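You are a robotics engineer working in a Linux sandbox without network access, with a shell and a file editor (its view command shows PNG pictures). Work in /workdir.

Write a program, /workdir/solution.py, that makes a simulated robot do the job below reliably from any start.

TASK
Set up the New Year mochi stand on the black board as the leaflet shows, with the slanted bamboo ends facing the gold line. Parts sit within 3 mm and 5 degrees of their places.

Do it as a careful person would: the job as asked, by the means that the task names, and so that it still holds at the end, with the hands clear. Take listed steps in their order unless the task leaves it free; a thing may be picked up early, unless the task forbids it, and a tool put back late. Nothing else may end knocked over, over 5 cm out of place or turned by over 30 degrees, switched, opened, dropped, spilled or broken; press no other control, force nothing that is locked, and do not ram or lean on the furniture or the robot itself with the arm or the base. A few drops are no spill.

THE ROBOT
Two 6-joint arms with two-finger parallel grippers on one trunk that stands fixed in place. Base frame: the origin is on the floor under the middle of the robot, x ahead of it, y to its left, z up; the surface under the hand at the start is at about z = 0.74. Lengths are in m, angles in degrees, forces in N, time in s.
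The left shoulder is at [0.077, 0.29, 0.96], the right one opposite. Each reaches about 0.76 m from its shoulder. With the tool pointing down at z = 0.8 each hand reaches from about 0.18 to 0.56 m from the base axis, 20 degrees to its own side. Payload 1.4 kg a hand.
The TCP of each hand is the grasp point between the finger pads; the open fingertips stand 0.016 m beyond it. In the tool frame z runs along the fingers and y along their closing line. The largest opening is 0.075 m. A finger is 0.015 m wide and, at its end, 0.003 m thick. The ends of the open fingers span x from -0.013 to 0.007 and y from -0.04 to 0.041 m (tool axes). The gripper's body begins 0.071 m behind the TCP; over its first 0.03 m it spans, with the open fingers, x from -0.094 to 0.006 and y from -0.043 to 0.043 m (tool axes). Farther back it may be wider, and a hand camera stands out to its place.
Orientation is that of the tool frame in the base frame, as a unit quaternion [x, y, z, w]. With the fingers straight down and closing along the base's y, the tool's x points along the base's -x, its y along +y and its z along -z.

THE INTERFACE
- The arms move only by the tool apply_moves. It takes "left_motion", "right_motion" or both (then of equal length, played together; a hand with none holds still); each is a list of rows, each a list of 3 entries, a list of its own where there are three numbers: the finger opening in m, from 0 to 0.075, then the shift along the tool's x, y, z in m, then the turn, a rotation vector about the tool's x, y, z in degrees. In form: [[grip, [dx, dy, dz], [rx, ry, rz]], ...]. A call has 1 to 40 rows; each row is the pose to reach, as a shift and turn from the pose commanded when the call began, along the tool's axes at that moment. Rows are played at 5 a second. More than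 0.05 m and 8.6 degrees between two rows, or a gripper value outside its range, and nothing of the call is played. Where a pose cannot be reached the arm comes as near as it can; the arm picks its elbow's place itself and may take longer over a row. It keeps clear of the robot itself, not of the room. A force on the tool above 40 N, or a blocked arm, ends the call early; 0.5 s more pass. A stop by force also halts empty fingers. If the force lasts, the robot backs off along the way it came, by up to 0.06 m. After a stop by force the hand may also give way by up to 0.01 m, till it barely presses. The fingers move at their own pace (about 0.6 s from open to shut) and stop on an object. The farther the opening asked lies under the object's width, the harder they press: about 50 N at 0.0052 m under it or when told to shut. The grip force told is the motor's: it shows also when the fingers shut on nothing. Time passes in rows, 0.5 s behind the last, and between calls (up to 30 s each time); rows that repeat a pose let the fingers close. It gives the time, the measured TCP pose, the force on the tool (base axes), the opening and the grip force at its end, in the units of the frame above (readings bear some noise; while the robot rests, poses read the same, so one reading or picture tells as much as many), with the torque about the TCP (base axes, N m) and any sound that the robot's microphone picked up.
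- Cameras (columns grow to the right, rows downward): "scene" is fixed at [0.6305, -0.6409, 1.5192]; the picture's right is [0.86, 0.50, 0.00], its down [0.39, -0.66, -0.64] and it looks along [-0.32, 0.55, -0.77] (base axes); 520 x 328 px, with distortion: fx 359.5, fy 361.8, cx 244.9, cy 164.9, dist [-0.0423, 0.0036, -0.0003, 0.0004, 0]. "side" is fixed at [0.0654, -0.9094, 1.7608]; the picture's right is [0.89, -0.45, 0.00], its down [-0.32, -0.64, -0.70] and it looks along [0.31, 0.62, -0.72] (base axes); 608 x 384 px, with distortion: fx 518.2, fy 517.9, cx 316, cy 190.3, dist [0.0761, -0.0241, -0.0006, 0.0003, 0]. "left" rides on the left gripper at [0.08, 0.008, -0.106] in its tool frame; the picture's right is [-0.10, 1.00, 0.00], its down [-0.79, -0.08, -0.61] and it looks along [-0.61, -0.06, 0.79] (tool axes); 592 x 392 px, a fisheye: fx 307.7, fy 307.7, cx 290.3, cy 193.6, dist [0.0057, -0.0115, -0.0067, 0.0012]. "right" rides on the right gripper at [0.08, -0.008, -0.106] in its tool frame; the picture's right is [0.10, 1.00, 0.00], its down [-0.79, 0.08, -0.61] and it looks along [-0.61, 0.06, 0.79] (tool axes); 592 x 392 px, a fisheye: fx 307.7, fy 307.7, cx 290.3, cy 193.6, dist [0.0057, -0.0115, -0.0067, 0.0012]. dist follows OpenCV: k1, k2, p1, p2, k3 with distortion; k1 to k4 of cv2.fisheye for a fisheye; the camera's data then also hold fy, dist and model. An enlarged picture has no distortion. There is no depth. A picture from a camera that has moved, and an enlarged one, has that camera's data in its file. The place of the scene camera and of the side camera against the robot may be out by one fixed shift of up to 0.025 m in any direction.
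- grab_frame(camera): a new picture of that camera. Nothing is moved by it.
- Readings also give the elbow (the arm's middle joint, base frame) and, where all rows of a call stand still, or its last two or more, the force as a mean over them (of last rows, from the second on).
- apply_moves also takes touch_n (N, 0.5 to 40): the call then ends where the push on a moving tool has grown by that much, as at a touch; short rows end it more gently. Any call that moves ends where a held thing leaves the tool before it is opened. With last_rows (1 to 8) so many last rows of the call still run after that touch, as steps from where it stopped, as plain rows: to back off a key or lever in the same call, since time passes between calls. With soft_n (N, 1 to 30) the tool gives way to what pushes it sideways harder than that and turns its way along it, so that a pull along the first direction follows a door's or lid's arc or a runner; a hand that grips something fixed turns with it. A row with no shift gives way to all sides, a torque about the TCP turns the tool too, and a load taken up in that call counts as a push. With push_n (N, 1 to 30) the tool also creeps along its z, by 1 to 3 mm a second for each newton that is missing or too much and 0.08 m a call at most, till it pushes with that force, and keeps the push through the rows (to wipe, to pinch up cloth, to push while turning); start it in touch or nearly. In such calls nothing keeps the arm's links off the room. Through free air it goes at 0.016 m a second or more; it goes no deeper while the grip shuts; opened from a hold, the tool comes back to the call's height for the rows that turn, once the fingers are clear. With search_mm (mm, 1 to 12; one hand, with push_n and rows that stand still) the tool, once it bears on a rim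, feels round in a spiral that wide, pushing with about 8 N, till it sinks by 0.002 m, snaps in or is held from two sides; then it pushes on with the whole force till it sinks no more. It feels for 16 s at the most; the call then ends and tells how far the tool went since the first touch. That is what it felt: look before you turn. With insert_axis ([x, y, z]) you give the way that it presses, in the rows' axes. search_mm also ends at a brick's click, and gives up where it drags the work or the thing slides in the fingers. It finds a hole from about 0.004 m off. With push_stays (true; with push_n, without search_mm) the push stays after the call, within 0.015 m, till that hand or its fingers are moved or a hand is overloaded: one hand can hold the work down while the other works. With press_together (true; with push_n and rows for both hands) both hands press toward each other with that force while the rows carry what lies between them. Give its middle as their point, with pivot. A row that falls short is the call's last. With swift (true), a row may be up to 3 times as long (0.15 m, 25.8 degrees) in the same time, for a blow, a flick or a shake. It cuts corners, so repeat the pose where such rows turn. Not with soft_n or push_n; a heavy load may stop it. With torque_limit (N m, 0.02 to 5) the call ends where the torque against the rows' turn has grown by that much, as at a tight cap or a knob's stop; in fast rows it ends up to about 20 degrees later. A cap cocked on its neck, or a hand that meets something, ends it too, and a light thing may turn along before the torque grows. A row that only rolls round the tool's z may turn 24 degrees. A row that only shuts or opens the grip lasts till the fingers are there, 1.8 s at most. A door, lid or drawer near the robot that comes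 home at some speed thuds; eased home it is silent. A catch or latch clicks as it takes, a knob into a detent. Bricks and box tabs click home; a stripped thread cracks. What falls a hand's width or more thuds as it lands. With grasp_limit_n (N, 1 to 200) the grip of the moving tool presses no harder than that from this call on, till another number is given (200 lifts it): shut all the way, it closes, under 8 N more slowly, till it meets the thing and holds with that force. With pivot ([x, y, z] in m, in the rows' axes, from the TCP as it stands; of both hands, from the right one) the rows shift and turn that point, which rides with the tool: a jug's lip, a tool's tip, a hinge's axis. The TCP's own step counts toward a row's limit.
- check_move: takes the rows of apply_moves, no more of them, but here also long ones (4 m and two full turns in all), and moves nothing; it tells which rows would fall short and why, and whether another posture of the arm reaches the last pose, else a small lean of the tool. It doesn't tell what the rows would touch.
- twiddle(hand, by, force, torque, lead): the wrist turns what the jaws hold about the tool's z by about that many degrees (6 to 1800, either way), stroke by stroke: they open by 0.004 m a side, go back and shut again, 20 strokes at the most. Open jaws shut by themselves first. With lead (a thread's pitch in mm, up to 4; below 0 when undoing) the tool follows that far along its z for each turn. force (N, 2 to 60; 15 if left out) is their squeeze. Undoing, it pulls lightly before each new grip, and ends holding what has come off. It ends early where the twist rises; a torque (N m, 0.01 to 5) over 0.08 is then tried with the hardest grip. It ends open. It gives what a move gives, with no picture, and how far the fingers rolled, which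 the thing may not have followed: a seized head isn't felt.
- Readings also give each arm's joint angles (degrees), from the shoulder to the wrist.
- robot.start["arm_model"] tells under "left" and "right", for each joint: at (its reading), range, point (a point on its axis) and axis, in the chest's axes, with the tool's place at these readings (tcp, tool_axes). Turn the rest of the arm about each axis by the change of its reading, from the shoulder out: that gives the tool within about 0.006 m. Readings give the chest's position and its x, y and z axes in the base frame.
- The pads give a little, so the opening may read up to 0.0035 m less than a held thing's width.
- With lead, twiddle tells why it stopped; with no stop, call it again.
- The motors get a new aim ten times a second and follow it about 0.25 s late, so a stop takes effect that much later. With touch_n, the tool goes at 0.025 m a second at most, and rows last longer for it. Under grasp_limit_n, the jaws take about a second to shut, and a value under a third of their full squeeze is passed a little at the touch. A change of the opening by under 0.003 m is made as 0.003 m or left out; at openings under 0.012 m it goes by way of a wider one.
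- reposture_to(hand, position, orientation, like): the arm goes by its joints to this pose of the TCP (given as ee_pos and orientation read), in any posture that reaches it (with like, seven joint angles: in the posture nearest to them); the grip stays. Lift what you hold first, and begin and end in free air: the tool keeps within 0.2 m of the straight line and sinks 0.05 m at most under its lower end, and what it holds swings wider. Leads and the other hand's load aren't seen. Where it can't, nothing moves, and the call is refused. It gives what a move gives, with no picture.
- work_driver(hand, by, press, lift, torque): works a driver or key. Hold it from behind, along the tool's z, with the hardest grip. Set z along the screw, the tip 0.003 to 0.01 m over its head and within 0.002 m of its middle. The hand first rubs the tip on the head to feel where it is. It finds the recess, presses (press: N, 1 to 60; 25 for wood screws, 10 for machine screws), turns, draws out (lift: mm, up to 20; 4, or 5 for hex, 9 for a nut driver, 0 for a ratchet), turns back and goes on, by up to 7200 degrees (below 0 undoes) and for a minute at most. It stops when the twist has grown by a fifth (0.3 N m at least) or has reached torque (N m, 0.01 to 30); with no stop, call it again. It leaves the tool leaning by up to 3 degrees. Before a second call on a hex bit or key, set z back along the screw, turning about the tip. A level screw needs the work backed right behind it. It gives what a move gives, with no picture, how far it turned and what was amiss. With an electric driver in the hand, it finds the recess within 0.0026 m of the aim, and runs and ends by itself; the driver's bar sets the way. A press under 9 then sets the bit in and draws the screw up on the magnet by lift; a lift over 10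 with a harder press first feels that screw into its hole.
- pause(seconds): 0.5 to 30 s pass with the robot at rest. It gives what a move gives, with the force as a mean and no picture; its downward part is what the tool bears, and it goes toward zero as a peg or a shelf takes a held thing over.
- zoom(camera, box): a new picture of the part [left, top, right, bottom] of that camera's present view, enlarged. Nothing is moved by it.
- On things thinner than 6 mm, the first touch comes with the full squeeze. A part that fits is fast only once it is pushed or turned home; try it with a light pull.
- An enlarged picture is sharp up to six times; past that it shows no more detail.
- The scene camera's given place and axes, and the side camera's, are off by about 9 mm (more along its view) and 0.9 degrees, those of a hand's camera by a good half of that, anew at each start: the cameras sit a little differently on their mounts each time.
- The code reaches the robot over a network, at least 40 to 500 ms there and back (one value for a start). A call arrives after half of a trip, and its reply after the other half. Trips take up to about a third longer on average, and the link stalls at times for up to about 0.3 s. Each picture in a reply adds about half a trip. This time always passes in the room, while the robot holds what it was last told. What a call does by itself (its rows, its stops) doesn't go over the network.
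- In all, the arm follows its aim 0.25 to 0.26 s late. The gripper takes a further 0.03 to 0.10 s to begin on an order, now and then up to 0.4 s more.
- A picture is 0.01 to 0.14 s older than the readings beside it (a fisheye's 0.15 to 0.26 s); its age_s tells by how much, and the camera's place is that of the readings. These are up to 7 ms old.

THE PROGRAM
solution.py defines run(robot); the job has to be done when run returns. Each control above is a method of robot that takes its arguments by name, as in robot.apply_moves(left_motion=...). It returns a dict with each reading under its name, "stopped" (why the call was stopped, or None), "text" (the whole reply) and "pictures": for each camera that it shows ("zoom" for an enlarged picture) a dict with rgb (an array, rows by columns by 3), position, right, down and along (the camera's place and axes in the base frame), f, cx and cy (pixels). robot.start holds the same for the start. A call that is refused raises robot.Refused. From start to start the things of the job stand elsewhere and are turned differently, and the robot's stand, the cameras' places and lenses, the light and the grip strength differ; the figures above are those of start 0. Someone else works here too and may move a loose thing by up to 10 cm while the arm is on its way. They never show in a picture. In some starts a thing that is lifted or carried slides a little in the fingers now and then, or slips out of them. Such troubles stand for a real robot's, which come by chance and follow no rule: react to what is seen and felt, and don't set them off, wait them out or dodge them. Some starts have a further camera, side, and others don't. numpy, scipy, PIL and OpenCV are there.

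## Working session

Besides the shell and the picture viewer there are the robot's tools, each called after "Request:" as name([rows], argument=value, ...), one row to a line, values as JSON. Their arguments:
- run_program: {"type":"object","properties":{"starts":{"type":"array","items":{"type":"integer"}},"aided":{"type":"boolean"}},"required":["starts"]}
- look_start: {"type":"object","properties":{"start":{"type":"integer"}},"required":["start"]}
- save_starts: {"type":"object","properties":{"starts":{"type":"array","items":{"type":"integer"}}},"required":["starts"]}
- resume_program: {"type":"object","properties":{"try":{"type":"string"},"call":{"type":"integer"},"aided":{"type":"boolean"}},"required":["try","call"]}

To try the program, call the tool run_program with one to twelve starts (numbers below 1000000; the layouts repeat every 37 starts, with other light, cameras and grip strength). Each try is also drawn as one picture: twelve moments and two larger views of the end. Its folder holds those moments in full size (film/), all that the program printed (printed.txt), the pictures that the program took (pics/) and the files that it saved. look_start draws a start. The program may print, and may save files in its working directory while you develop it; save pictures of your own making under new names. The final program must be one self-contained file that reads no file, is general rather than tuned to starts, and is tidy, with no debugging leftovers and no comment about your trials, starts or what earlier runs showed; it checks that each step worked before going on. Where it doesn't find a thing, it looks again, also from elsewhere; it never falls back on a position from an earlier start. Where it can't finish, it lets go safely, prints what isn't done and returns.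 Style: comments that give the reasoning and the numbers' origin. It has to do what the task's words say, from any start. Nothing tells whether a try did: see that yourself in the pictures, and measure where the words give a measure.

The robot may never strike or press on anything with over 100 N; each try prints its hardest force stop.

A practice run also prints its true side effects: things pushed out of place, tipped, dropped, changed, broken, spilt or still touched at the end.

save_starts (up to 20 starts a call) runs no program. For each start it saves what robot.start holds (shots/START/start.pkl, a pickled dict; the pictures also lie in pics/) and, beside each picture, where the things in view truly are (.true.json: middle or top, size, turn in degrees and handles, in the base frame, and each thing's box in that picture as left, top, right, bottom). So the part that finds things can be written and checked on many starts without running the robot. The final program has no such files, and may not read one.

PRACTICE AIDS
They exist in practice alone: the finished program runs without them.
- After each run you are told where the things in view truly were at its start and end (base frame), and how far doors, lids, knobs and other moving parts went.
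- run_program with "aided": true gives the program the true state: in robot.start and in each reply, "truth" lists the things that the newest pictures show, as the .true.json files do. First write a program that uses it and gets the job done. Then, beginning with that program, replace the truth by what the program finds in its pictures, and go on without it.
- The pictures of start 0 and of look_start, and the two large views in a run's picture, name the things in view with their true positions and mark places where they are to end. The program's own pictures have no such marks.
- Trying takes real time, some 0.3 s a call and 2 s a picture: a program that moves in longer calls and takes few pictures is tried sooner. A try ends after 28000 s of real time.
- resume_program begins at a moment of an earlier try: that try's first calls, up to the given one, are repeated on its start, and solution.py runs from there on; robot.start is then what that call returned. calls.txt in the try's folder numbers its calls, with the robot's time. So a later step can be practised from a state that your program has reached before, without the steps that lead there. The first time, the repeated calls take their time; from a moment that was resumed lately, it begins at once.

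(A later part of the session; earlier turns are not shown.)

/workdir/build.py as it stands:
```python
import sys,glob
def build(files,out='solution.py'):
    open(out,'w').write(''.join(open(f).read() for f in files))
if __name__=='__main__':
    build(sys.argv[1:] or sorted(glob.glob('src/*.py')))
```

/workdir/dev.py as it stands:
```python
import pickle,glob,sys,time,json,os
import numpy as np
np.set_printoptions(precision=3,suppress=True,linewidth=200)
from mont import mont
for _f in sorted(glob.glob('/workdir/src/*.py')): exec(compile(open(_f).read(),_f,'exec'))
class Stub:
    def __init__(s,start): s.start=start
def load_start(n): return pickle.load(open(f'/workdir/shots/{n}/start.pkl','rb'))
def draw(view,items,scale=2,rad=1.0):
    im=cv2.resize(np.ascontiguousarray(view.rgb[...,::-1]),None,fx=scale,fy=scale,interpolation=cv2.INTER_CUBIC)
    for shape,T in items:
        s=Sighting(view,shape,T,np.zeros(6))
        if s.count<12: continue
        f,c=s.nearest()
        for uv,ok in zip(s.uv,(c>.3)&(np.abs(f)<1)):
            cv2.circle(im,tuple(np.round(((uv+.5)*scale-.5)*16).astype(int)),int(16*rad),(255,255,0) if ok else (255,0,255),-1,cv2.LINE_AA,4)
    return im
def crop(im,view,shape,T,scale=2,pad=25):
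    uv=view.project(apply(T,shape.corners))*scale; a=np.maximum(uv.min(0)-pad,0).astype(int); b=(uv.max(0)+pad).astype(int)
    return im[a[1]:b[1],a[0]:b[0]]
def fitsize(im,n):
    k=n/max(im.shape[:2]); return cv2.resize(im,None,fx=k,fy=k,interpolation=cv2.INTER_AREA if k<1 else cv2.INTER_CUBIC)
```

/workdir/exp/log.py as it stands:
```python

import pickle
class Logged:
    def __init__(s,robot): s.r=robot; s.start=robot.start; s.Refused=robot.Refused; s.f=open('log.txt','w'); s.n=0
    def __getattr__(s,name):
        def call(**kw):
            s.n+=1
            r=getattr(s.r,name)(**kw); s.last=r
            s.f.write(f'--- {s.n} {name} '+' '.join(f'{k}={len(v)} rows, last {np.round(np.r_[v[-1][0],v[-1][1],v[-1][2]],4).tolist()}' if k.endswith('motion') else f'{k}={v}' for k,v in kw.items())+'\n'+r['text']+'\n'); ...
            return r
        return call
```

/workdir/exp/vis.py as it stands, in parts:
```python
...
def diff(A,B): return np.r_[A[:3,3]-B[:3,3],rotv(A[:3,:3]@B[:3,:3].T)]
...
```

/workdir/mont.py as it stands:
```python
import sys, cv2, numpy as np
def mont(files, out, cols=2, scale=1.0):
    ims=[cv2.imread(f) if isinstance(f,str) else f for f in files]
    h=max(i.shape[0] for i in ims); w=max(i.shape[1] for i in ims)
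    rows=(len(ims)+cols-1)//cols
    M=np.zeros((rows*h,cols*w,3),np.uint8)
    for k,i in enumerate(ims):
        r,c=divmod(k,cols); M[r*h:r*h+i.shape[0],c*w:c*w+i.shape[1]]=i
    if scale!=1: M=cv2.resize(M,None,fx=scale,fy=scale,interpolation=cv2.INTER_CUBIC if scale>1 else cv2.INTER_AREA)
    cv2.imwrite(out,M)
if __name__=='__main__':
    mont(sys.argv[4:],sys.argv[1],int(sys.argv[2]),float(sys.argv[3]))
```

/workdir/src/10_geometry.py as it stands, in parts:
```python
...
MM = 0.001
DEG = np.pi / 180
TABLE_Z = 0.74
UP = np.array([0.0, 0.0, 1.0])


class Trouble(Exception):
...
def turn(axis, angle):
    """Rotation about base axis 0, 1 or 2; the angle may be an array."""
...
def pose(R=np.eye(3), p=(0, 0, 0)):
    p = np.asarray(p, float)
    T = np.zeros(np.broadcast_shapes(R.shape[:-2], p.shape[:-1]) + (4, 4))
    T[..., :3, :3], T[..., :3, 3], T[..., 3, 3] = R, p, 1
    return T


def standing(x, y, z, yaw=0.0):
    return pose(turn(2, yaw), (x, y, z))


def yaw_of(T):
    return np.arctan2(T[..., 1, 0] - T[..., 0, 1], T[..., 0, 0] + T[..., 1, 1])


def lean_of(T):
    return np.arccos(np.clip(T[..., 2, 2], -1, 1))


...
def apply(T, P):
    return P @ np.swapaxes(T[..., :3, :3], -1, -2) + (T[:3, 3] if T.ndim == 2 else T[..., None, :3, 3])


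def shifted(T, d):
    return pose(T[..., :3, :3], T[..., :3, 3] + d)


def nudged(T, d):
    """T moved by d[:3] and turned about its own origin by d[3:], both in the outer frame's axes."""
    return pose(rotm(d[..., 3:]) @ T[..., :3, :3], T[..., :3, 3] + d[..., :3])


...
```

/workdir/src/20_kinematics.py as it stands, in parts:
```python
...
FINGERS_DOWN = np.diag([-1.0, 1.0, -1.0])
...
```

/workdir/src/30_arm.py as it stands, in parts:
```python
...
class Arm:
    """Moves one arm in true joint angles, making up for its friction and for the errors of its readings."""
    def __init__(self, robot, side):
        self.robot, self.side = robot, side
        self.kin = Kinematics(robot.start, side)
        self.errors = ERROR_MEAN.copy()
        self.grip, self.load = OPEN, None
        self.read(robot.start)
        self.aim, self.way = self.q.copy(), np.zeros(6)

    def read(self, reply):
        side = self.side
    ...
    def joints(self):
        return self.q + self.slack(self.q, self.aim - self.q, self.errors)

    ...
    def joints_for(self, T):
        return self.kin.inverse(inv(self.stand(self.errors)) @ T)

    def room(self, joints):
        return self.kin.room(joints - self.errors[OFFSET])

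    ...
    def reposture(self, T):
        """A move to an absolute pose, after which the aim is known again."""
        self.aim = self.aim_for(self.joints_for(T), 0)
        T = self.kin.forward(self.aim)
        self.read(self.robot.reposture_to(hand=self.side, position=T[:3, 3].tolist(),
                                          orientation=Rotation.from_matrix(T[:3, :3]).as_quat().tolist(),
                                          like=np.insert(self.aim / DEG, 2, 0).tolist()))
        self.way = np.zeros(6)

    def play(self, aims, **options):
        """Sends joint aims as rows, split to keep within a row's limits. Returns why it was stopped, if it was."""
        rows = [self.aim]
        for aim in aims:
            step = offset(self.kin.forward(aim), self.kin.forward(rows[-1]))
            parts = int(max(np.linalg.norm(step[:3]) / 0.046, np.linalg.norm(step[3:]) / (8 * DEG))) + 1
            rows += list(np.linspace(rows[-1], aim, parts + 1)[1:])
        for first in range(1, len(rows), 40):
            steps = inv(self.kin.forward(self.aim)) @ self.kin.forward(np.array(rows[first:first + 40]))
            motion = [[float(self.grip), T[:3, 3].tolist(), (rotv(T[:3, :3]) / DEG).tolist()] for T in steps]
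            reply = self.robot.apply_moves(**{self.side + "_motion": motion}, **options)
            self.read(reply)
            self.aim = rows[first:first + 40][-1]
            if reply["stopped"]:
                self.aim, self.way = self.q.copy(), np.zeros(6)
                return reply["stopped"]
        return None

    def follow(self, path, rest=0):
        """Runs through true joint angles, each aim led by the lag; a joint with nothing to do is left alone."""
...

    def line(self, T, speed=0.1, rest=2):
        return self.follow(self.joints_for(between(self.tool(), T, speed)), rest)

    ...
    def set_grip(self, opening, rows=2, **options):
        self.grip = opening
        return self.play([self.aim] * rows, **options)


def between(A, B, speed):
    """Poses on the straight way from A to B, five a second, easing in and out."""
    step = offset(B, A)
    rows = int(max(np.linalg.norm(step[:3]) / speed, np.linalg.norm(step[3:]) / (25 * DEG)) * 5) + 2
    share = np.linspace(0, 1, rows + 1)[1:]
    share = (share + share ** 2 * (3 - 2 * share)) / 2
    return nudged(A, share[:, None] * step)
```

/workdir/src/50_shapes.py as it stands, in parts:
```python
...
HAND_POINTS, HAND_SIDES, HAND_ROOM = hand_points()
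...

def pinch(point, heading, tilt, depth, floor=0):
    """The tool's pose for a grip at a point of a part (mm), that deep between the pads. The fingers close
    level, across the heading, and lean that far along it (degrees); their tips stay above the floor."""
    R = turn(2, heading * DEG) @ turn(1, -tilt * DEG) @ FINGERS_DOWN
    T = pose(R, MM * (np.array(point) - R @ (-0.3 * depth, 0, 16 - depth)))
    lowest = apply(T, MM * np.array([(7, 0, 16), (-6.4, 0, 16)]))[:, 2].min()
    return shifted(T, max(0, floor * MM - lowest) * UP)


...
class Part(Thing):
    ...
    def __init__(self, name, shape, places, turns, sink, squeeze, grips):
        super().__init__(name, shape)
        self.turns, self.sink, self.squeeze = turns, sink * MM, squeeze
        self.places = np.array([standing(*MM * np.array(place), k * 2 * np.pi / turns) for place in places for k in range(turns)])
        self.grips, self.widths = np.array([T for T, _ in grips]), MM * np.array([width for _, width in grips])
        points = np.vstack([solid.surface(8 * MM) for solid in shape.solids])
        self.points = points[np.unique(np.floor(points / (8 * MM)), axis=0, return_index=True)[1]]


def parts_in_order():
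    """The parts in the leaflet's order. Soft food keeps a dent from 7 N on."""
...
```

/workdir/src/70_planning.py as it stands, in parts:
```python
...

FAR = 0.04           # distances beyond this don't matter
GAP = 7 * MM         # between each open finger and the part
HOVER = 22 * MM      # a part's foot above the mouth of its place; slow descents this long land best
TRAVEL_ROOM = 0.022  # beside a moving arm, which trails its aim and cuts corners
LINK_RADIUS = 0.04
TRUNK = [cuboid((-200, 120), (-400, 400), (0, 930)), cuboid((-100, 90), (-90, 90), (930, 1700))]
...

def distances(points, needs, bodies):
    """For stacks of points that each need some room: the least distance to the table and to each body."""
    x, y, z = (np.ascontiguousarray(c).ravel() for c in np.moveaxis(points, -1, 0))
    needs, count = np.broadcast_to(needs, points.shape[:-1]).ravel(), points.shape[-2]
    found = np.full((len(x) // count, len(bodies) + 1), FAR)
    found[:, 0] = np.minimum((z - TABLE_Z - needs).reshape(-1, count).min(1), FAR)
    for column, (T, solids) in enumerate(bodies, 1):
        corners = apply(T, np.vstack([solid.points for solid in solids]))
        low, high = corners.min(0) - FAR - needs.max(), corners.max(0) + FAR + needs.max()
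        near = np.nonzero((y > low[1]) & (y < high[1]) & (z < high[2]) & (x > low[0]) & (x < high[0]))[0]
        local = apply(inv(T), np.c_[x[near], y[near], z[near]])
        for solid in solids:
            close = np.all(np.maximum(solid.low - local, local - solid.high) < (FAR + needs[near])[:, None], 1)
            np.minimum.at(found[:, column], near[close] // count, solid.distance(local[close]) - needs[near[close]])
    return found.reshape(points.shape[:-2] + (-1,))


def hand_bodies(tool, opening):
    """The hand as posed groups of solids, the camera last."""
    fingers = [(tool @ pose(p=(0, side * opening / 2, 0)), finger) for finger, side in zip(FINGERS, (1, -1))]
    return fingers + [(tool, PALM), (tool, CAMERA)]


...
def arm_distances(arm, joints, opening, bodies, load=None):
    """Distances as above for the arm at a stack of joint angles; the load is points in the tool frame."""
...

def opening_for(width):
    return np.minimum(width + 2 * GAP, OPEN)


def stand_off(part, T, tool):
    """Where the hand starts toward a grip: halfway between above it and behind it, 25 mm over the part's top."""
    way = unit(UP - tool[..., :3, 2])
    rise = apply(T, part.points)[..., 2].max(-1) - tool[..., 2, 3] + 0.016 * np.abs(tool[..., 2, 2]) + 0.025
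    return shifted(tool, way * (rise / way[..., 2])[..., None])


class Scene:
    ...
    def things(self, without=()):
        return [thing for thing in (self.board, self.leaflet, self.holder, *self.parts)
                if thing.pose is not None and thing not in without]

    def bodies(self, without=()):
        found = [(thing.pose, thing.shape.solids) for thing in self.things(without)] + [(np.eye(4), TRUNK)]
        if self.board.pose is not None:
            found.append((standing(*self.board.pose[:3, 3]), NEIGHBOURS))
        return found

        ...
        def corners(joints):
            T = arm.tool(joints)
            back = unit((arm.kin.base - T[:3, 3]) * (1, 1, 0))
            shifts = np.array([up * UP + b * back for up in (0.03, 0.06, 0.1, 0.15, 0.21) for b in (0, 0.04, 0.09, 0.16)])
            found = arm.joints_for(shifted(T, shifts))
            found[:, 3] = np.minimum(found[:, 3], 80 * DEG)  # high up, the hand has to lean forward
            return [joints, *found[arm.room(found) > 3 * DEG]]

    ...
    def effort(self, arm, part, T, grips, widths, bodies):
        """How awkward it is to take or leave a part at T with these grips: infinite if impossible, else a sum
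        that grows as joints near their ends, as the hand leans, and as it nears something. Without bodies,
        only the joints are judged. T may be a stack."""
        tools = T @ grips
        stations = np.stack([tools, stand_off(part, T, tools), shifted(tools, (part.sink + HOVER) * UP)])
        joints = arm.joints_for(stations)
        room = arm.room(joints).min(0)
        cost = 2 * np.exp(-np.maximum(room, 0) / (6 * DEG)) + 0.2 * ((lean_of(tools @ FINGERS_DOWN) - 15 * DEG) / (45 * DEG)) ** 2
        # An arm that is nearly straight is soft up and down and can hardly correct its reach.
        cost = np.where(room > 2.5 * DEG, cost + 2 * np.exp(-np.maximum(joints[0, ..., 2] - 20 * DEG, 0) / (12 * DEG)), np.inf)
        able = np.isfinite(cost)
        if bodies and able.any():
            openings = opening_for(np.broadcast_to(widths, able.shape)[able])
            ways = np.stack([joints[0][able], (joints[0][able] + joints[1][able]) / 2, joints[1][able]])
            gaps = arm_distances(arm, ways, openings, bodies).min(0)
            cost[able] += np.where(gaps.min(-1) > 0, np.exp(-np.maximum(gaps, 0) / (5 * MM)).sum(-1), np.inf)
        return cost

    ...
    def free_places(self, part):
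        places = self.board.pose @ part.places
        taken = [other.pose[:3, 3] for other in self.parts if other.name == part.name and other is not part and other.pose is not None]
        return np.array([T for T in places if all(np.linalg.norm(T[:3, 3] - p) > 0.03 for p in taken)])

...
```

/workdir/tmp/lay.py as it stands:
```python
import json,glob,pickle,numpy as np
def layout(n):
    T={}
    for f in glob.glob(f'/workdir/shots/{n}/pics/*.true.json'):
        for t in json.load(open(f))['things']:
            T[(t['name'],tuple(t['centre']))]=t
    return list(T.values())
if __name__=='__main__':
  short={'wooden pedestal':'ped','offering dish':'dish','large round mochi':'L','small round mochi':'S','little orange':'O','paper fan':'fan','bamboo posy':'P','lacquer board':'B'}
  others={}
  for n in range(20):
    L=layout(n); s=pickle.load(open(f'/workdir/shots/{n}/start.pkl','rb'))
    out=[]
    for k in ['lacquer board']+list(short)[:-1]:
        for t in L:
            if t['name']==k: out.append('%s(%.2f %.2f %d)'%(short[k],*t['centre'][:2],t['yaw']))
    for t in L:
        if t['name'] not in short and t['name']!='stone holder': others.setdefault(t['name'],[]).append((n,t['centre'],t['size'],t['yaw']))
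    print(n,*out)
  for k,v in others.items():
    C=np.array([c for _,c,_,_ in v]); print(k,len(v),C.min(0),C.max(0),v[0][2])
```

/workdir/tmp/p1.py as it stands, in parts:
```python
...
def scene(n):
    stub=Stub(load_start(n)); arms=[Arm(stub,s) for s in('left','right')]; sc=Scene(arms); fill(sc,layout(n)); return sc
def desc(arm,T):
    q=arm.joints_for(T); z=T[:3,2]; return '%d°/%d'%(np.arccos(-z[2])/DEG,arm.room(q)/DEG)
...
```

```bash
cd /workdir; python3 - <<'E'
s=open('src/70_planning.py').read()
a=s.index("def distances(");b=s.index("def hand_bodies")
dist=s[a:b]; s=s[:a]+s[b:]
s=s.replace("""    cost = 2 * np.exp(-np.maximum(room, 0) / (6 * DEG)) + 0.2 * ((lean_of(tools @ FINGERS_DOWN) - 15 * DEG) / (45 * DEG)) ** 2
""","""    cost = 2 * np.exp(-np.maximum(room, 0) / (6 * DEG)) + 0.2 * ((lean_of(-tools) - 15 * DEG) / (45 * DEG)) ** 2
""").replace("apply(T, part.points)[..., 2].max(-1)","apply(T, part.box)[..., 2].max(-1)")
a=s.index("def opening_for");b=s.index("def stand_off"); op=s[a:b]; s=s[:a]+s[b:]
s=s.replace("FAR = 0.04           # distances beyond this don't matter\nGAP = 7 * MM         # between each open finger and the part\n","")
open('src/70_planning.py','w').write(s)
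s=open('src/10_geometry.py').read()
s=s.replace("UP = np.array([0.0, 0.0, 1.0])\n","UP = np.array([0.0, 0.0, 1.0])\nFAR = 0.04  # distances beyond this don't matter\n")
s=s.rstrip('\n')+'\n\n\n'+dist.rstrip('\n')+'\n'
open('src/10_geometry.py','w').write(s)
s=open('src/50_shapes.py').read()
s=s.replace("def pinch(point","GAP = 7 * MM  # between each open finger and the part\n\n\n"+op+"def pinch(point")
s=s.replace("""        self.grips, self.widths = np.array([T for T, _ in grips]), MM * np.array([width for _, width in grips])
""","""        tools, widths = np.array([T for T, _ in grips]), MM * np.array([width for _, width in grips])
        hands = apply(tools, HAND_POINTS + HAND_SIDES * opening_for(widths)[:, None, None] / 2)
        clear = distances(hands, HAND_ROOM, [(np.eye(4), shape.solids)])[:, 1] > 0
        self.grips, self.widths = tools[clear], widths[clear]
        self.box = np.array(list(itertools.product(*zip(shape.corners.min(0), shape.corners.max(0)))))
""")
open('src/50_shapes.py','w').write(s)
E
python3 - <<'E'
import time; t=time.time()
from dev import *
P=parts_in_order(); print(time.time()-t,len(HAND_POINTS),[(len(p.grips),len(p.points)) for p in P])
for p in P: print(p.name,np.unique(np.round(lean_of(-p.grips)/DEG*np.sign(-p.grips[:,2,0]+1e-6))))
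E
python3 tmp/p1.py 0 1 2 3 4 5 6 7 8 9 > tmp/o1 & python3 tmp/p1.py 10 11 12 13 14 15 16 17 18 19 > tmp/o2; wait; cat tmp/o1 tmp/o2
```

```text
0.8585093021392822 478 [(32, 316), (120, 332), (160, 124), (160, 68), (80, 52), (86, 178), (154, 160), (154, 160)]
pedestal [-20. -10.   0.  10.  20.  30.  40.  50.]
dish [-20. -10.   0.  10.  20.  30.  40.  50.]
large mochi [-20. -10.   0.  10.  20.  30.  40.  50.]
small mochi [-20. -10.   0.  10.  20.  30.  40.  50.]
orange [-20. -10.   0.  10.  20.  30.  40.  50.]
fan [-95. -90. -85. -80. -75. -70. -65. -60. -55. -50. -45. -40. -35. -30. -25. -20. -15. -10.  -5.   0.   5.  10.  15.  20.  25.  30.  35.  40.  45.  50.  55.  60.  65.  70.  75.  80.  85.  90.  95.]
posy [-20. -10.   0.  10.  20.  30.  40.  50.]
posy [-20. -10.   0.  10.  20.  30.  40.  50.]
0 11s ped l 0.3 29°/61>29°/36 | dis r 0.2 19°/38>19°/57 | lar r 1.3 19°/38>19°/52 | sma r 0.8 19°/60>19°/51 | ora r 1.0 0°/40>0°/19 | fan r 0.3 35°/16>35°/19 | pos l 0.8 19°/38>19°/16 | pos r 0.5 19°/35>19°/26
1 8s ped l 0.2 19°/48>19°/49 | dis l 0.2 19°/61>19°/39 | lar r 1.5 40°/54>40°/48 | sma r 0.9 29°/64>29°/39 | ora l 1.1 19°/50>19°/8 | fan FAIL | pos l 0.6 40°/34>40°/52 | pos r 0.6 40°/41>40°/57
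2 8s ped l 0.3 29°/42>29°/38 | dis l 0.2 29°/73>29°/45 | lar r 1.4 29°/44>29°/57 | sma r 0.9 19°/49>19°/40 | ora r 0.8 29°/71>29°/52 | fan FAIL | pos l 1.0 19°/37>19°/24 | pos r 0.7 29°/41>29°/57
3 12s ped l 0.2 19°/53>19°/50 | dis l 0.2 19°/50>19°/49 | lar r 1.4 19°/41>19°/41 | sma r 0.9 29°/49>29°/62 | ora l 0.8 19°/56>19°/39 | fan r 0.3 45°/44>45°/41 | pos l 0.7 40°/27>40°/55 | pos r 1.2 40°/26>40°/52
4 10s ped r 0.2 19°/55>19°/60 | dis l 0.3 29°/47>29°/49 | lar r 1.4 19°/40>19°/52 | sma r 0.8 19°/55>19°/51 | ora r 1.0 40°/19>40°/45 | fan l 1.8 85°/19>85°/22 | pos l 1.5 0°/44>0°/25 | pos r 1.6 0°/53>0°/39
5 5s ped r 0.3 29°/71>29°/57 | dis l 0.4 40°/53>40°/33 | lar r 1.4 29°/57>29°/55 | sma r 0.9 29°/63>29°/54 | ora r 2.2 19°/19>19°/15 | fan FAIL | pos l 0.8 40°/35>40°/60 | pos* r 1.9 29°/56>29°/50 | pos r 0.7 40°/44>40°/56
6 9s pedestal FAIL | dis l 0.2 19°/69>19°/48 | lar r 1.5 40°/44>40°/48 | sma r 0.9 29°/45>29°/39 | ora r 0.9 40°/57>40°/55 | fan FAIL | pos l 0.6 19°/47>19°/21 | pos r 0.6 40°/45>40°/57
7 10s ped l 0.3 29°/49>29°/51 | dis l 0.2 19°/32>19°/42 | lar r 1.3 19°/56>19°/48 | sma r 0.8 19°/36>19°/48 | ora r 1.5 0°/37>0°/16 | fan r 0.3 45°/40>45°/38 | pos r 0.7 19°/39>19°/35 | pos l 0.7 29°/60>29°/65
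8 11s ped r 0.2 19°/58>19°/60 | dis l 0.2 29°/47>29°/49 | lar r 1.4 29°/57>29°/67 | sma r 0.8 19°/54>19°/51 | ora r 0.8 10°/52>10°/29 | fan r 0.4 29°/27>29°/18 | pos l 0.7 40°/53>40°/53 | pos r 0.7 29°/37>29°/54
9 7s ped l 0.3 19°/39>19°/40 | dis l 0.2 19°/63>19°/42 | lar r 1.4 29°/60>29°/62 | sma r 0.8 19°/53>19°/48 | ora r 0.7 19°/50>19°/43 | fan r 0.6 35°/27>35°/12 | pos r 0.6 40°/64>40°/52 | pos r 1.4 19°/38>19°/20
10 11s ped l 0.3 19°/26>19°/40 | dis l 0.2 29°/59>29°/62 | lar r 1.3 19°/54>19°/47 | sma r 0.8 19°/39>19°/48 | ora r 0.8 29°/58>29°/58 | fan r 0.7 45°/23>45°/13 | pos l 0.6 19°/18>19°/22 | pos r 0.7 19°/39>19°/18
11 9s ped l 0.3 29°/33>29°/42 | dis l 0.2 19°/63>19°/42 | lar r 1.4 29°/50>29°/48 | sma r 0.9 29°/72>29°/53 | ora r 0.9 40°/53>40°/43 | fan FAIL | pos l 0.6 40°/45>40°/54 | pos* r 1.8 19°/56>19°/40 | pos r 0.6 40°/41>40°/54
12 8s ped l 0.2 19°/60>19°/49 | dis l 0.2 29°/71>29°/48 | lar r 1.5 40°/47>40°/48 | sma l 0.9 29°/64>29°/60 | ora l 1.0 19°/45>19°/27 | fan FAIL | pos l 1.1 0°/43>0°/31 | pos r 0.6 40°/39>40°/57
13 12s ped l 0.3 19°/30>19°/40 | dis l 0.2 19°/57>19°/41 | lar r 1.4 19°/30>19°/47 | sma r 0.8 19°/38>19°/48 | ora r 0.9 29°/52>29°/44 | fan FAIL | pos l 0.7 19°/39>19°/22 | pos r 2.1 0°/8>0°/36
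14 10s ped r 0.2 19°/43>19°/55 | dis l 0.2 19°/43>19°/42 | lar r 2.2 19°/24>19°/25 | sma r 0.8 19°/39>19°/48 | ora r 0.7 19°/48>19°/43 | fan r 0.4 45°/37>45°/38 | pos l 0.9 0°/49>0°/30 | pos r 0.6 19°/37>19°/35
15 5s ped r 0.3 29°/54>29°/57 | dis l 0.4 40°/69>40°/33 | lar r 1.4 29°/59>29°/55 | sma r 0.9 29°/49>29°/54 | ora r 0.8 29°/45>29°/52 | fan* r 3.2 54°/35>54°/37 (l 0.34 -0.06 0.80 0; 85°/26>85°/18) | pos l 0.7 40°/66>40°/54 | pos* r 1.8 19°/60>19°/53 | pos r 0.7 40°/44>40°/56
16 8s ped l 0.3 19°/60>19°/40 | dis l 0.2 19°/65>19°/42 | lar r 1.9 40°/28>40°/64 | sma r 0.8 19°/58>19°/48 | ora r 1.3 10°/14>10°/21 | fan r 0.4 40°/33>40°/34 | pos l 0.9 0°/50>0°/30 | pos r 0.7 40°/60>40°/52
17 7s ped l 0.3 29°/73>29°/54 | dis l 0.2 19°/66>19°/42 | lar r 1.4 29°/47>29°/48 | sma r 0.9 29°/46>29°/53 | ora r 1.1 40°/28>40°/65 | fan FAIL | pos r 0.9 29°/48>29°/46 | pos l 0.6 40°/68>40°/54
18 7s ped l 0.3 29°/45>29°/54 | dis l 0.2 19°/64>19°/36 | lar r 1.4 29°/45>29°/48 | sma l 0.9 29°/68>29°/56 | ora l 0.9 40°/28>40°/45 | fan r 0.6 65°/29>65°/27 | pos l 0.7 40°/42>40°/62 | pos* r 2.1 40°/36>40°/46 | pos r 0.7 40°/46>40°/62
19 12s ped l 0.2 10°/40>10°/46 | dis l 0.2 19°/36>19°/58 | lar l 1.4 19°/39>19°/53 | sma l 0.9 19°/50>19°/51 | ora l 0.9 0°/51>0°/20 | fan l 0.9 65°/30>65°/23 | pos l 0.5 19°/52>19°/28 | pos* r 1.8 19°/45>19°/39 | pos r 0.6 40°/41>40°/61
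```

```bash
cd /workdir; cat > tmp/p2.py <<'E'
from p1 import *
def prep(n,upto):
    sc=scene(n)
    if sc.leaflet.pose is None: sc.leaflet.pose=standing(sc.board.pose[0,3]+.215,sc.board.pose[1,3],.74)
    for p in sc.parts[:upto]: p.pose=sc.free_places(p)[0]
    return sc,sc.parts[upto]
def why(sc,p,T):
    names=['table']+[t.name for t in sc.things([p])]+['trunk','neigh']
    for a in sc.arms:
        c=sc.effort(a,p,T,p.grips,p.widths,None)
        for g in np.nonzero(np.isfinite(c))[0]:
            d=arm_distances(a,a.joints_for(T@p.grips[g])[None],opening_for(p.widths[g]),sc.bodies([p]))[0]
            print(' ',a.side,g,'%.1f'%c[g],desc(a,T@p.grips[g]),{n:round(x*1e3) for n,x in zip(names,d) if x<.015})
if __name__=='__main__':
  sc,p=prep(6,0); why(sc,p,p.pose)
  for n in(1,5):
    sc,p=prep(n,5); print(n); why(sc,p,p.pose); print('there'); why(sc,p,sc.free_places(p)[0])
E
python3 tmp/p2.py
```

```text
  left 5 2.0 29°/10 {'table': 12, 'leaflet': -36}
  left 6 0.1 40°/38 {'table': 12, 'board': 11, 'leaflet': -36, 'dish': 8}
  left 7 0.1 50°/53 {'table': 7, 'board': -8, 'leaflet': -35, 'dish': -5}
  left 31 0.5 50°/23 {'table': 7, 'leaflet': -7}
1
  right 78 0.2 59°/56 {}
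  right 79 0.3 70°/36 {}
  right 80 0.6 80°/15 {'table': -5}
there
  left 4 1.0 75°/7 {}
  left 5 0.6 70°/11 {}
  left 6 0.5 65°/14 {}
  left 7 0.4 59°/15 {}
  left 8 0.4 54°/16 {}
  left 9 0.4 50°/16 {}
  left 10 0.5 45°/16 {}
  left 11 0.7 40°/15 {}
  left 69 1.0 54°/28 {}
  left 70 0.5 59°/29 {}
  left 71 0.4 65°/24 {}
  left 72 0.5 70°/19 {}
  left 73 0.6 75°/14 {}
  left 74 1.0 80°/10 {}
  left 75 1.7 85°/6 {'board': 11}
  left 78 0.2 59°/60 {'dish': -2, 'large mochi': 6, 'small mochi': -8, 'orange': -15}
  left 79 0.3 70°/48 {'board': -1, 'dish': -3, 'large mochi': -2, 'small mochi': -8, 'orange': -5}
  left 80 0.4 80°/27 {'table': -5, 'board': -14, 'pedestal': 12, 'dish': -2, 'large mochi': -12, 'small mochi': -10, 'orange': -4}
  left 81 1.2 90°/7 {'table': -28, 'board': -20, 'pedestal': 4, 'dish': -8, 'large mochi': -13, 'small mochi': -5, 'orange': -7}
  right 31 0.6 59°/24 {}
  right 32 0.4 65°/30 {}
  right 33 0.4 70°/25 {}
  right 34 0.5 75°/22 {}
  right 35 0.6 80°/19 {}
  right 36 0.8 85°/16 {'board': 11}
  right 37 1.0 90°/15 {'board': 0}
  right 38 1.1 95°/16 {'table': 6, 'board': -9}
  right 78 0.2 59°/51 {'dish': -2, 'large mochi': 6, 'small mochi': -8, 'orange': -15}
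  right 79 0.3 70°/46 {'board': -1, 'dish': -3, 'large mochi': -2, 'small mochi': -8, 'orange': -5}
  right 80 0.4 80°/42 {'table': -5, 'board': -14, 'pedestal': 12, 'dish': -2, 'large mochi': -12, 'small mochi': -10, 'orange': -4}
  right 81 0.6 90°/22 {'table': -28, 'board': -20, 'pedestal': 4, 'dish': -8, 'large mochi': -13, 'small mochi': -5, 'orange': -7}
5
  right 78 0.2 59°/62 {'posy': 4}
  right 79 0.3 70°/53 {'posy': 3}
  right 80 0.4 80°/34 {'table': -5, 'posy': -5}
  right 81 0.7 90°/17 {'table': -28, 'posy': -10}
there
  left 74 2.0 80°/10 {}
  left 75 1.1 85°/18 {'board': 11}
  left 76 1.2 90°/18 {'board': 0}
  left 77 1.5 95°/14 {'table': 6, 'board': -10}
  left 78 0.9 59°/17 {'dish': -2, 'large mochi': 6, 'small mochi': -8, 'orange': -15}
  left 79 0.4 70°/36 {'board': -1, 'dish': -3, 'large mochi': -2, 'small mochi': -8, 'orange': -5}
  left 80 0.5 80°/43 {'table': -5, 'board': -14, 'pedestal': 12, 'dish': -2, 'large mochi': -12, 'small mochi': -10, 'orange': -4}
  left 81 0.6 90°/37 {'table': -28, 'board': -20, 'pedestal': 4, 'dish': -8, 'large mochi': -13, 'small mochi': -5, 'orange': -7}
  right 78 0.2 59°/66 {'dish': -2, 'large mochi': 6, 'small mochi': -8, 'orange': -15}
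  right 79 0.3 70°/49 {'board': -1, 'dish': -3, 'large mochi': -2, 'small mochi': -8, 'orange': -5}
  right 80 0.4 80°/29 {'table': -5, 'board': -14, 'pedestal': 12, 'dish': -2, 'large mochi': -12, 'small mochi': -10, 'orange': -4}
  right 81 0.9 90°/10 {'table': -28, 'board': -20, 'pedestal': 4, 'dish': -8, 'large mochi': -13, 'small mochi': -5, 'orange': -7}
```

```bash
cd /workdir; cat > tmp/p3.py <<'E'
from p2 import *
sc,p=prep(1,5)
T=standing(0,0,1.0)
for g in(78,79,80,81):
    giver=hand_bodies(T@p.grips[g],opening_for(p.widths[g]))
    pts=apply(T@p.grips[:78],HAND_POINTS+HAND_SIDES*opening_for(.003)/2)
    d=distances(pts,HAND_ROOM,giver)
    print(g,np.round(d.min(1)[:39]*1e3).astype(int)); print(g,np.round(d.min(1)[39:]*1e3).astype(int))
E
python3 tmp/p3.py
```

```text
78 [  1   1   1   1   1   1   0  -1  -1  -1  -1  -5 -11 -14 -12 -14 -14 -13 -13 -14 -13 -13 -12 -13 -14 -14 -12 -14 -12 -14 -12  -8  -3  -2  -1   0   1   1   1]
78 [ -1  -1  -1  -1  -1  -1  -1  -1  -1  -1  -1  -5 -11 -14 -12 -14 -14 -13 -13 -14 -13 -13 -12 -13 -14 -14 -12 -14 -12 -14 -12  -8  -6  -3  -3  -3  -3  -3  -3]
79 [ 5  6  6  6  6  7  7  7  6  6  4  1  1 -3 -1 -3  0  1  1  1  0  0 -2 -1 -3  0  0  0  0  0  0  0  1  4  4  4  5  5  4]
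79 [ 3  4  5  5  6  6  7  7  6  6  4  1  1 -3 -2 -5 -4 -2 -2 -1  0 -1 -2 -4 -5 -2  0  0 -3  0  0  0  1  4  4  4  3  3  3]
80 [ 7  9  9 10 11 11 12 13 13 13 12 12 12 11 12 13 13 12 13 14 14 13 13 12 11 12 11 10  8  9  9  9  9 10 10 10  9  9  8]
80 [ 7  8  9  9  9 10 11 11 12 13 12 12 12 11 12 13 13 12 13 14 14 13 13 12 11 12 11 10  8  9  9  9  9 10 10 10  9  9  8]
81 [ 9 11 12 14 15 16 17 18 18 19 18 19 20 21 22 22 23 23 24 24 23 22 21 20 19 18 17 15 14 14 14 14 15 15 16 17 16 15 15]
81 [ 9 11 12 14 15 16 17 18 18 19 18 19 20 21 22 22 23 23 24 24 23 22 21 20 19 18 17 15 14 14 14 14 15 15 16 17 16 15 15]
```

```bash
cd /workdir; cat > tmp/p4.py <<'E'
from p1 import *
for n in range(20):
    sc=scene(n); print(n,*['%s %s %s'%(a.side[0],a.reported[:3,3].round(2),(a.q/DEG).round().astype(int)) for a in sc.arms],sc.board.pose[:2,3], None if sc.leaflet.pose is None else ((sc.leaflet.pose[:2,3]-sc.board.pose[:2,3]).round(3),round(yaw_of(sc.leaflet.pose)/DEG)))
E
python3 tmp/p4.py; python3 -c "
from mont import mont
mont(['shots/%d/pics/000_scene.png'%n for n in range(1,17)],'tmp/a.png',4,0.95)"
```

```text
0 l [0.31 0.13 0.96] [31 15 91 73 91 30] r [ 0.26 -0.09  1.  ] [41 10 88 81 90 40] [ 0.452 -0.095] None
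1 l [0.3  0.14 0.96] [28 11 97 72 89 28] r [ 0.28 -0.43  0.96] [-27   6 103  71  91 -26] [0.502 0.055] None
2 l [0.33 0.22 0.96] [14 10 98 72 91 14] r [ 0.29 -0.41  0.96] [-22   7 103  72  91 -22] [ 0.502 -0.045] None
3 l [0.31 0.25 0.96] [ 10   5 104  71  90  10] r [ 0.27 -0.03  0.96] [47 21 84 75 89 46] [0.452 0.005] None
4 l [0.27 0.03 0.96] [47 22 83 75 90 46] r [ 0.37 -0.29  0.96] [ 1 17 89 74 89  0] [ 0.452 -0.095] (array([ 0.265, -0.032]), -5)
5 l [0.29 0.41 0.96] [-21   7 102  72  91 -20] r [ 0.33 -0.22  0.96] [14 11 98 72 90 14] [ 0.552 -0.095] None
6 l [0.35 0.19 0.96] [18 17 90 73 90 18] r [ 0.31 -0.11  0.99] [32 18 83 80 89 31] [0.502 0.055] None
7 l [0.32 0.1  0.96] [33 19 87 74 90 32] r [ 0.34 -0.2   0.96] [17 15 92 73 89 17] [ 0.452 -0.045] (array([0.221, 0.088]), 8)
8 l [0.27 0.04 1.  ] [46 19 78 82 90 44] r [ 0.36 -0.25  0.96] [ 8 16 91 73 91  8] [ 0.452 -0.095] (array([0.27 , 0.036]), -2)
9 l [0.3  0.16 0.99] [27  9 91 79 91 27] r [ 0.27 -0.46  0.96] [-32   7 103  72  90 -32] [ 0.452 -0.045] None
10 l [0.25 0.1  1.01] [40  9 88 84 90 39] r [ 0.29 -0.16  1.02] [27  9 86 85 89 26] [ 0.452 -0.045] None
11 l [0.32 0.09 0.96] [34 22 83 75 89 34] r [ 0.31 -0.54  0.96] [-39  23  81  75  91 -38] [0.502 0.005] (array([0.207, 0.11 ]), 3)
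12 l [0.34 0.21 0.96] [16 13 94 72 90 15] r [ 0.28 -0.44  1.  ] [-27   6  94  80  90 -26] [0.502 0.055] None
13 l [0.31 0.12 0.96] [31 16 91 73 89 30] r [ 0.27 -0.46  0.96] [-32   6 103  71  91 -31] [ 0.452 -0.045] (array([0.211, 0.051]), -2)
14 l [0.27 0.   0.96] [50 27 75 77 90 49] r [ 0.3  -0.33  1.  ] [-6  3 98 79 90 -7] [ 0.452 -0.045] (array([0.235, 0.007]), -10)
15 l [0.3  0.14 0.96] [30 13 95 72 89 29] r [ 0.28 -0.18  1.01] [24  5 92 83 89 24] [ 0.552 -0.095] None
16 l [0.3  0.14 0.96] [29 12 96 72 90 28] r [ 0.27 -0.44  1.01] [-29   6  93  83  91 -28] [ 0.452 -0.045] (array([0.252, 0.078]), 2)
17 l [0.32 0.09 0.96] [35 22 83 75 90 34] r [ 0.31 -0.13  0.99] [30 14 87 79 90 29] [0.502 0.005] None
18 l [0.33 0.22 0.96] [15 11 97 72 90 14] r [ 0.27 -0.04  0.96] [46 20 85 76 90 45] [0.502 0.005] None
19 l [0.31 0.35 1.01] [ -9   6  92  83  91 -10] r [0.27 0.01 0.96] [50 28 73 78 89 49] [0.452 0.105] (array([ 0.234, -0.08 ]), -1)
```

View /workdir/tmp/a.png

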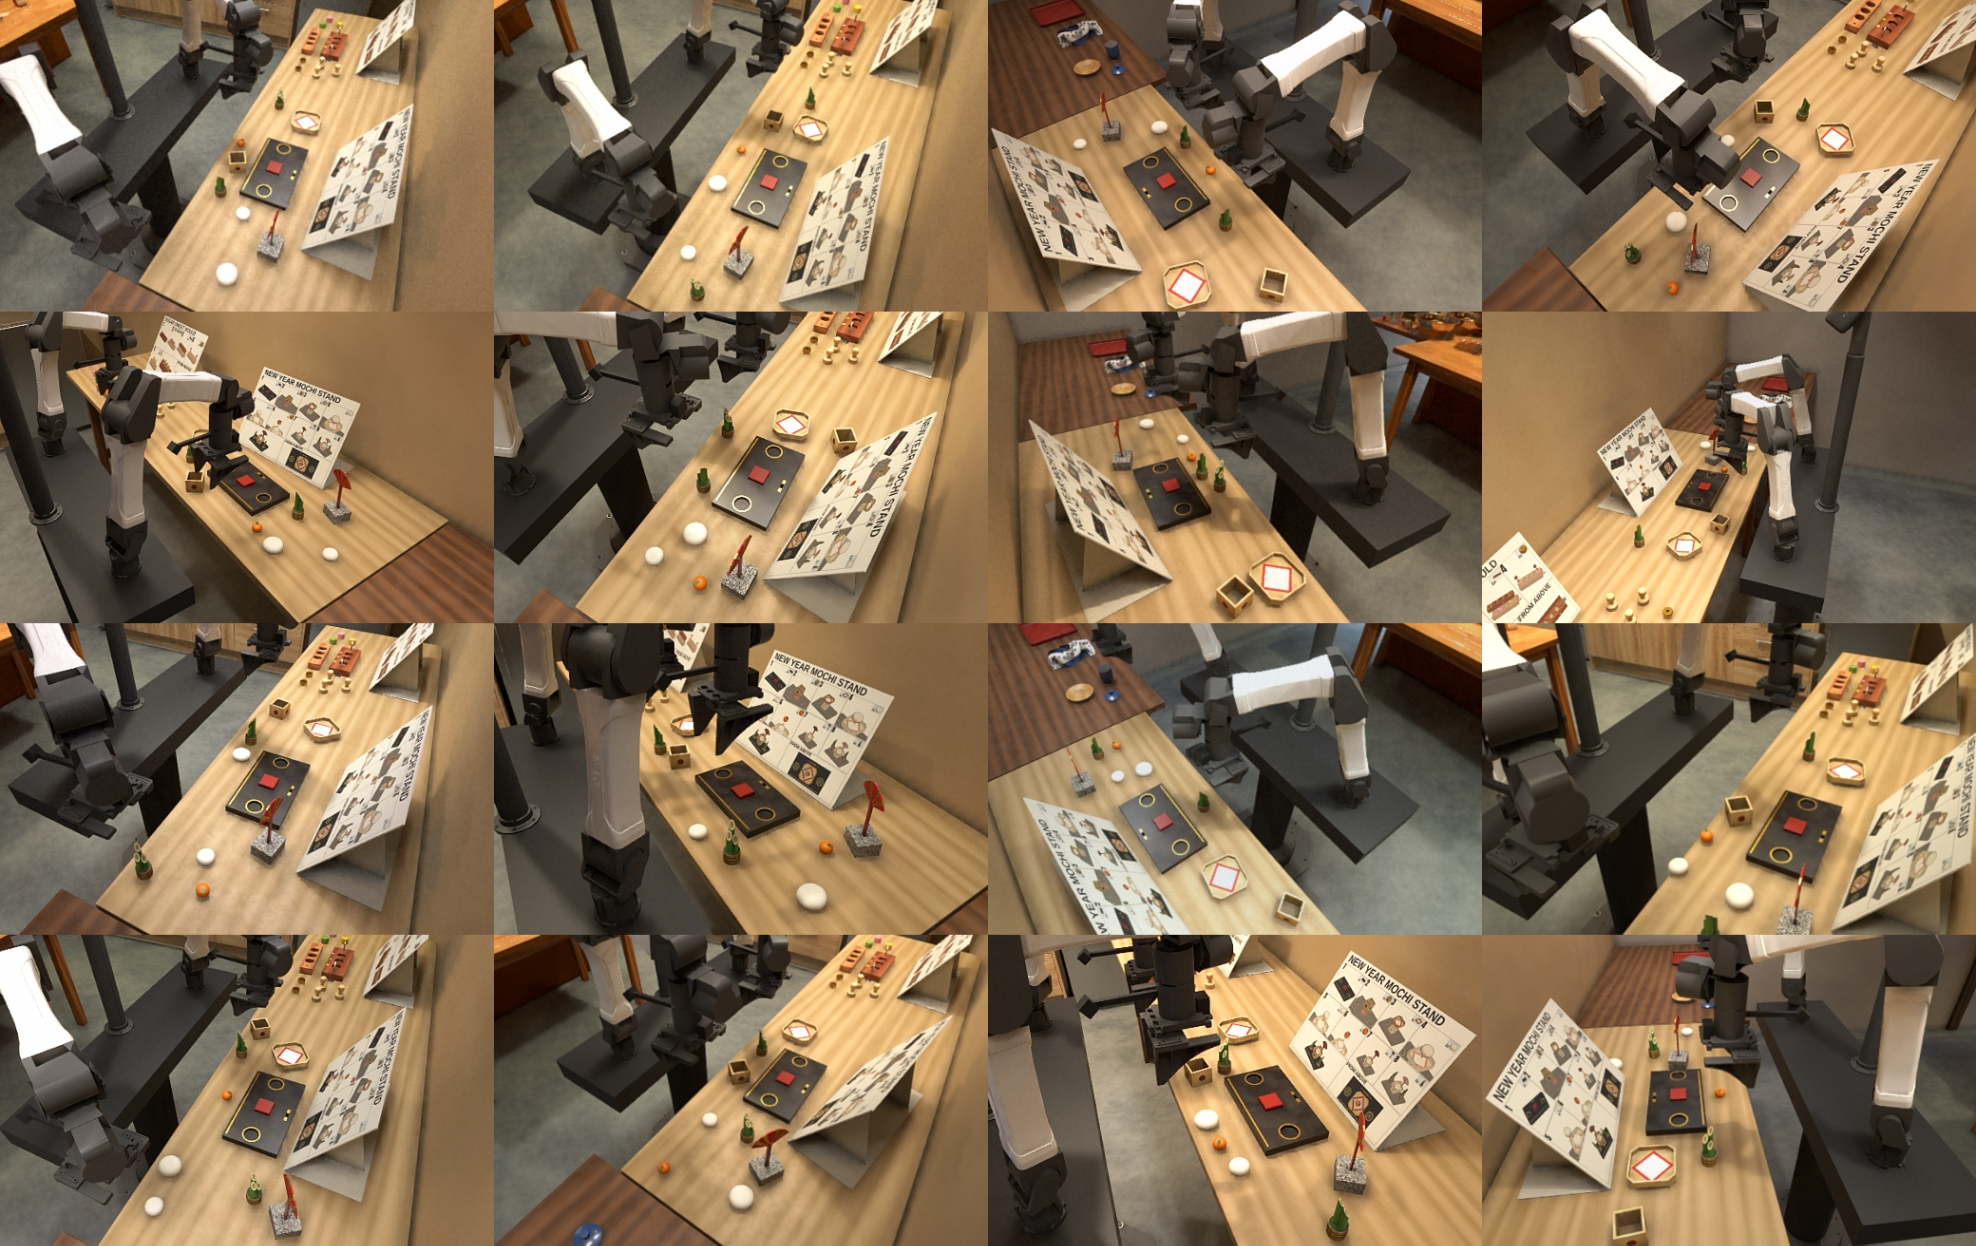

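```bash
cd /workdir; python3 - <<'E'
s=open('src/30_arm.py').read()
s=s.replace("""            if reply["stopped"]:
                self.aim, self.way = self.q.copy(), np.zeros(6)
                return reply["stopped"]
""","""            stopped = reply["stopped"] or ("short by" in reply["text"] and "a row fell short")
            if stopped:
                self.aim, self.way, self.astray = self.q.copy(), np.zeros(6), True
                return stopped
""")
s=s.replace("""        self.aim, self.way = self.q.copy(), np.zeros(6)

    def read""","""        self.aim, self.way, self.astray = self.q.copy(), np.zeros(6), True

    def read""")
s=s.replace("""like=np.insert(self.aim / DEG, 2, 0).tolist()))
        self.way = np.zeros(6)""","""like=np.insert(self.aim / DEG, 2, 0).tolist()))
        self.way, self.astray = np.zeros(6), False""")
s=s.replace("""    def line(self""","""    def travel(self, corners, speed=25 * DEG, rest=3):
        \"\"\"Goes through joint angles, from the first, easing in and out.\"\"\"
        gone = np.r_[0, np.cumsum(np.abs(np.diff(corners, axis=0) * (1, 1, 1, 0.7, 0.7, 0.7)).max(1))]
        along = gone[-1] * eased(int(gone[-1] / speed * 5) + 2)
        return self.follow(np.array([np.interp(along, gone, angles) for angles in np.transpose(corners)]).T, rest)

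    def line(self""")
s=s.replace("""def between(A, B, speed):""","""def eased(rows):
    share = np.linspace(0, 1, rows + 1)[1:]
    return (share + share ** 2 * (3 - 2 * share)) / 2


def between(A, B, speed):""").replace("""    share = np.linspace(0, 1, rows + 1)[1:]
    share = (share + share ** 2 * (3 - 2 * share)) / 2
    return nudged(A, share[:, None] * step)""","""    return nudged(A, eased(rows)[:, None] * step)""")
open('src/30_arm.py','w').write(s)
E
cat > exp/e6.py <<'E'

import pickle
def run(robot):
    robot=Logged(robot); SH=[]
    A=[Arm(robot,s) for s in('left','right')]
    def tool(a,x,y,z,h,t): return pose(turn(2,a.kin.sign*h*DEG)@turn(1,-t*DEG)@FINGERS_DOWN,(x,-a.kin.sign*y,z))
    def go(a,T): return a.travel([a.joints(),a.joints_for(T)])
    for a in A:
        a.reposture(a.tool()); go(a,tool(a,.22,.52,.99,-50,0))
    for a in A:
        for v in((.30,.44,.99,-10,5),(.36,.38,1.0,0,35),(.36,.12,1.0,15,35),(.31,.16,.99,10,5)):
            go(a,tool(a,*v)); SH.append(dict(side=a.side,pic=robot.grab_frame(camera=a.side)['pictures'][a.side],q=a.q.copy(),aim=a.aim.copy()))
        go(a,tool(a,.22,.52,.99,-50,0))
    pickle.dump((SH,{k:v for k,v in robot.start.items() if k!='pictures'}),open('shots.pkl','wb'))
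    fan=parts_in_order()[5]; H=standing(.36,-.03,.90,20*DEG); L,R=A
    G=H@fan.grips[79]; K=H@fan.grips[71]
    R.set_grip(.012); L.set_grip(.017)
    go(R,G); S=shifted(K,-.12*K[:3,2]); print(L.room(L.joints_for(S))/DEG); go(L,S)
    r=robot.check_move(left_motion=[[.017,[0,0,d],[0,0,0]] for d in np.arange(.08,.19,.005)]); print(r['text'][:900])
    r=robot.check_move(left_motion=[[.017,[0,0,.12],[0,0,0]]]+[[.017,[0,d,.12],[0,0,0]] for d in np.sign(K[0,1])*-np.arange(0,.06,.004)]); print(r['text'][:900])
E
python3 build.py src/[1-7]*.py exp/log.py exp/e6.py; python3 -c "import solution"
```

```text
(no output)
```

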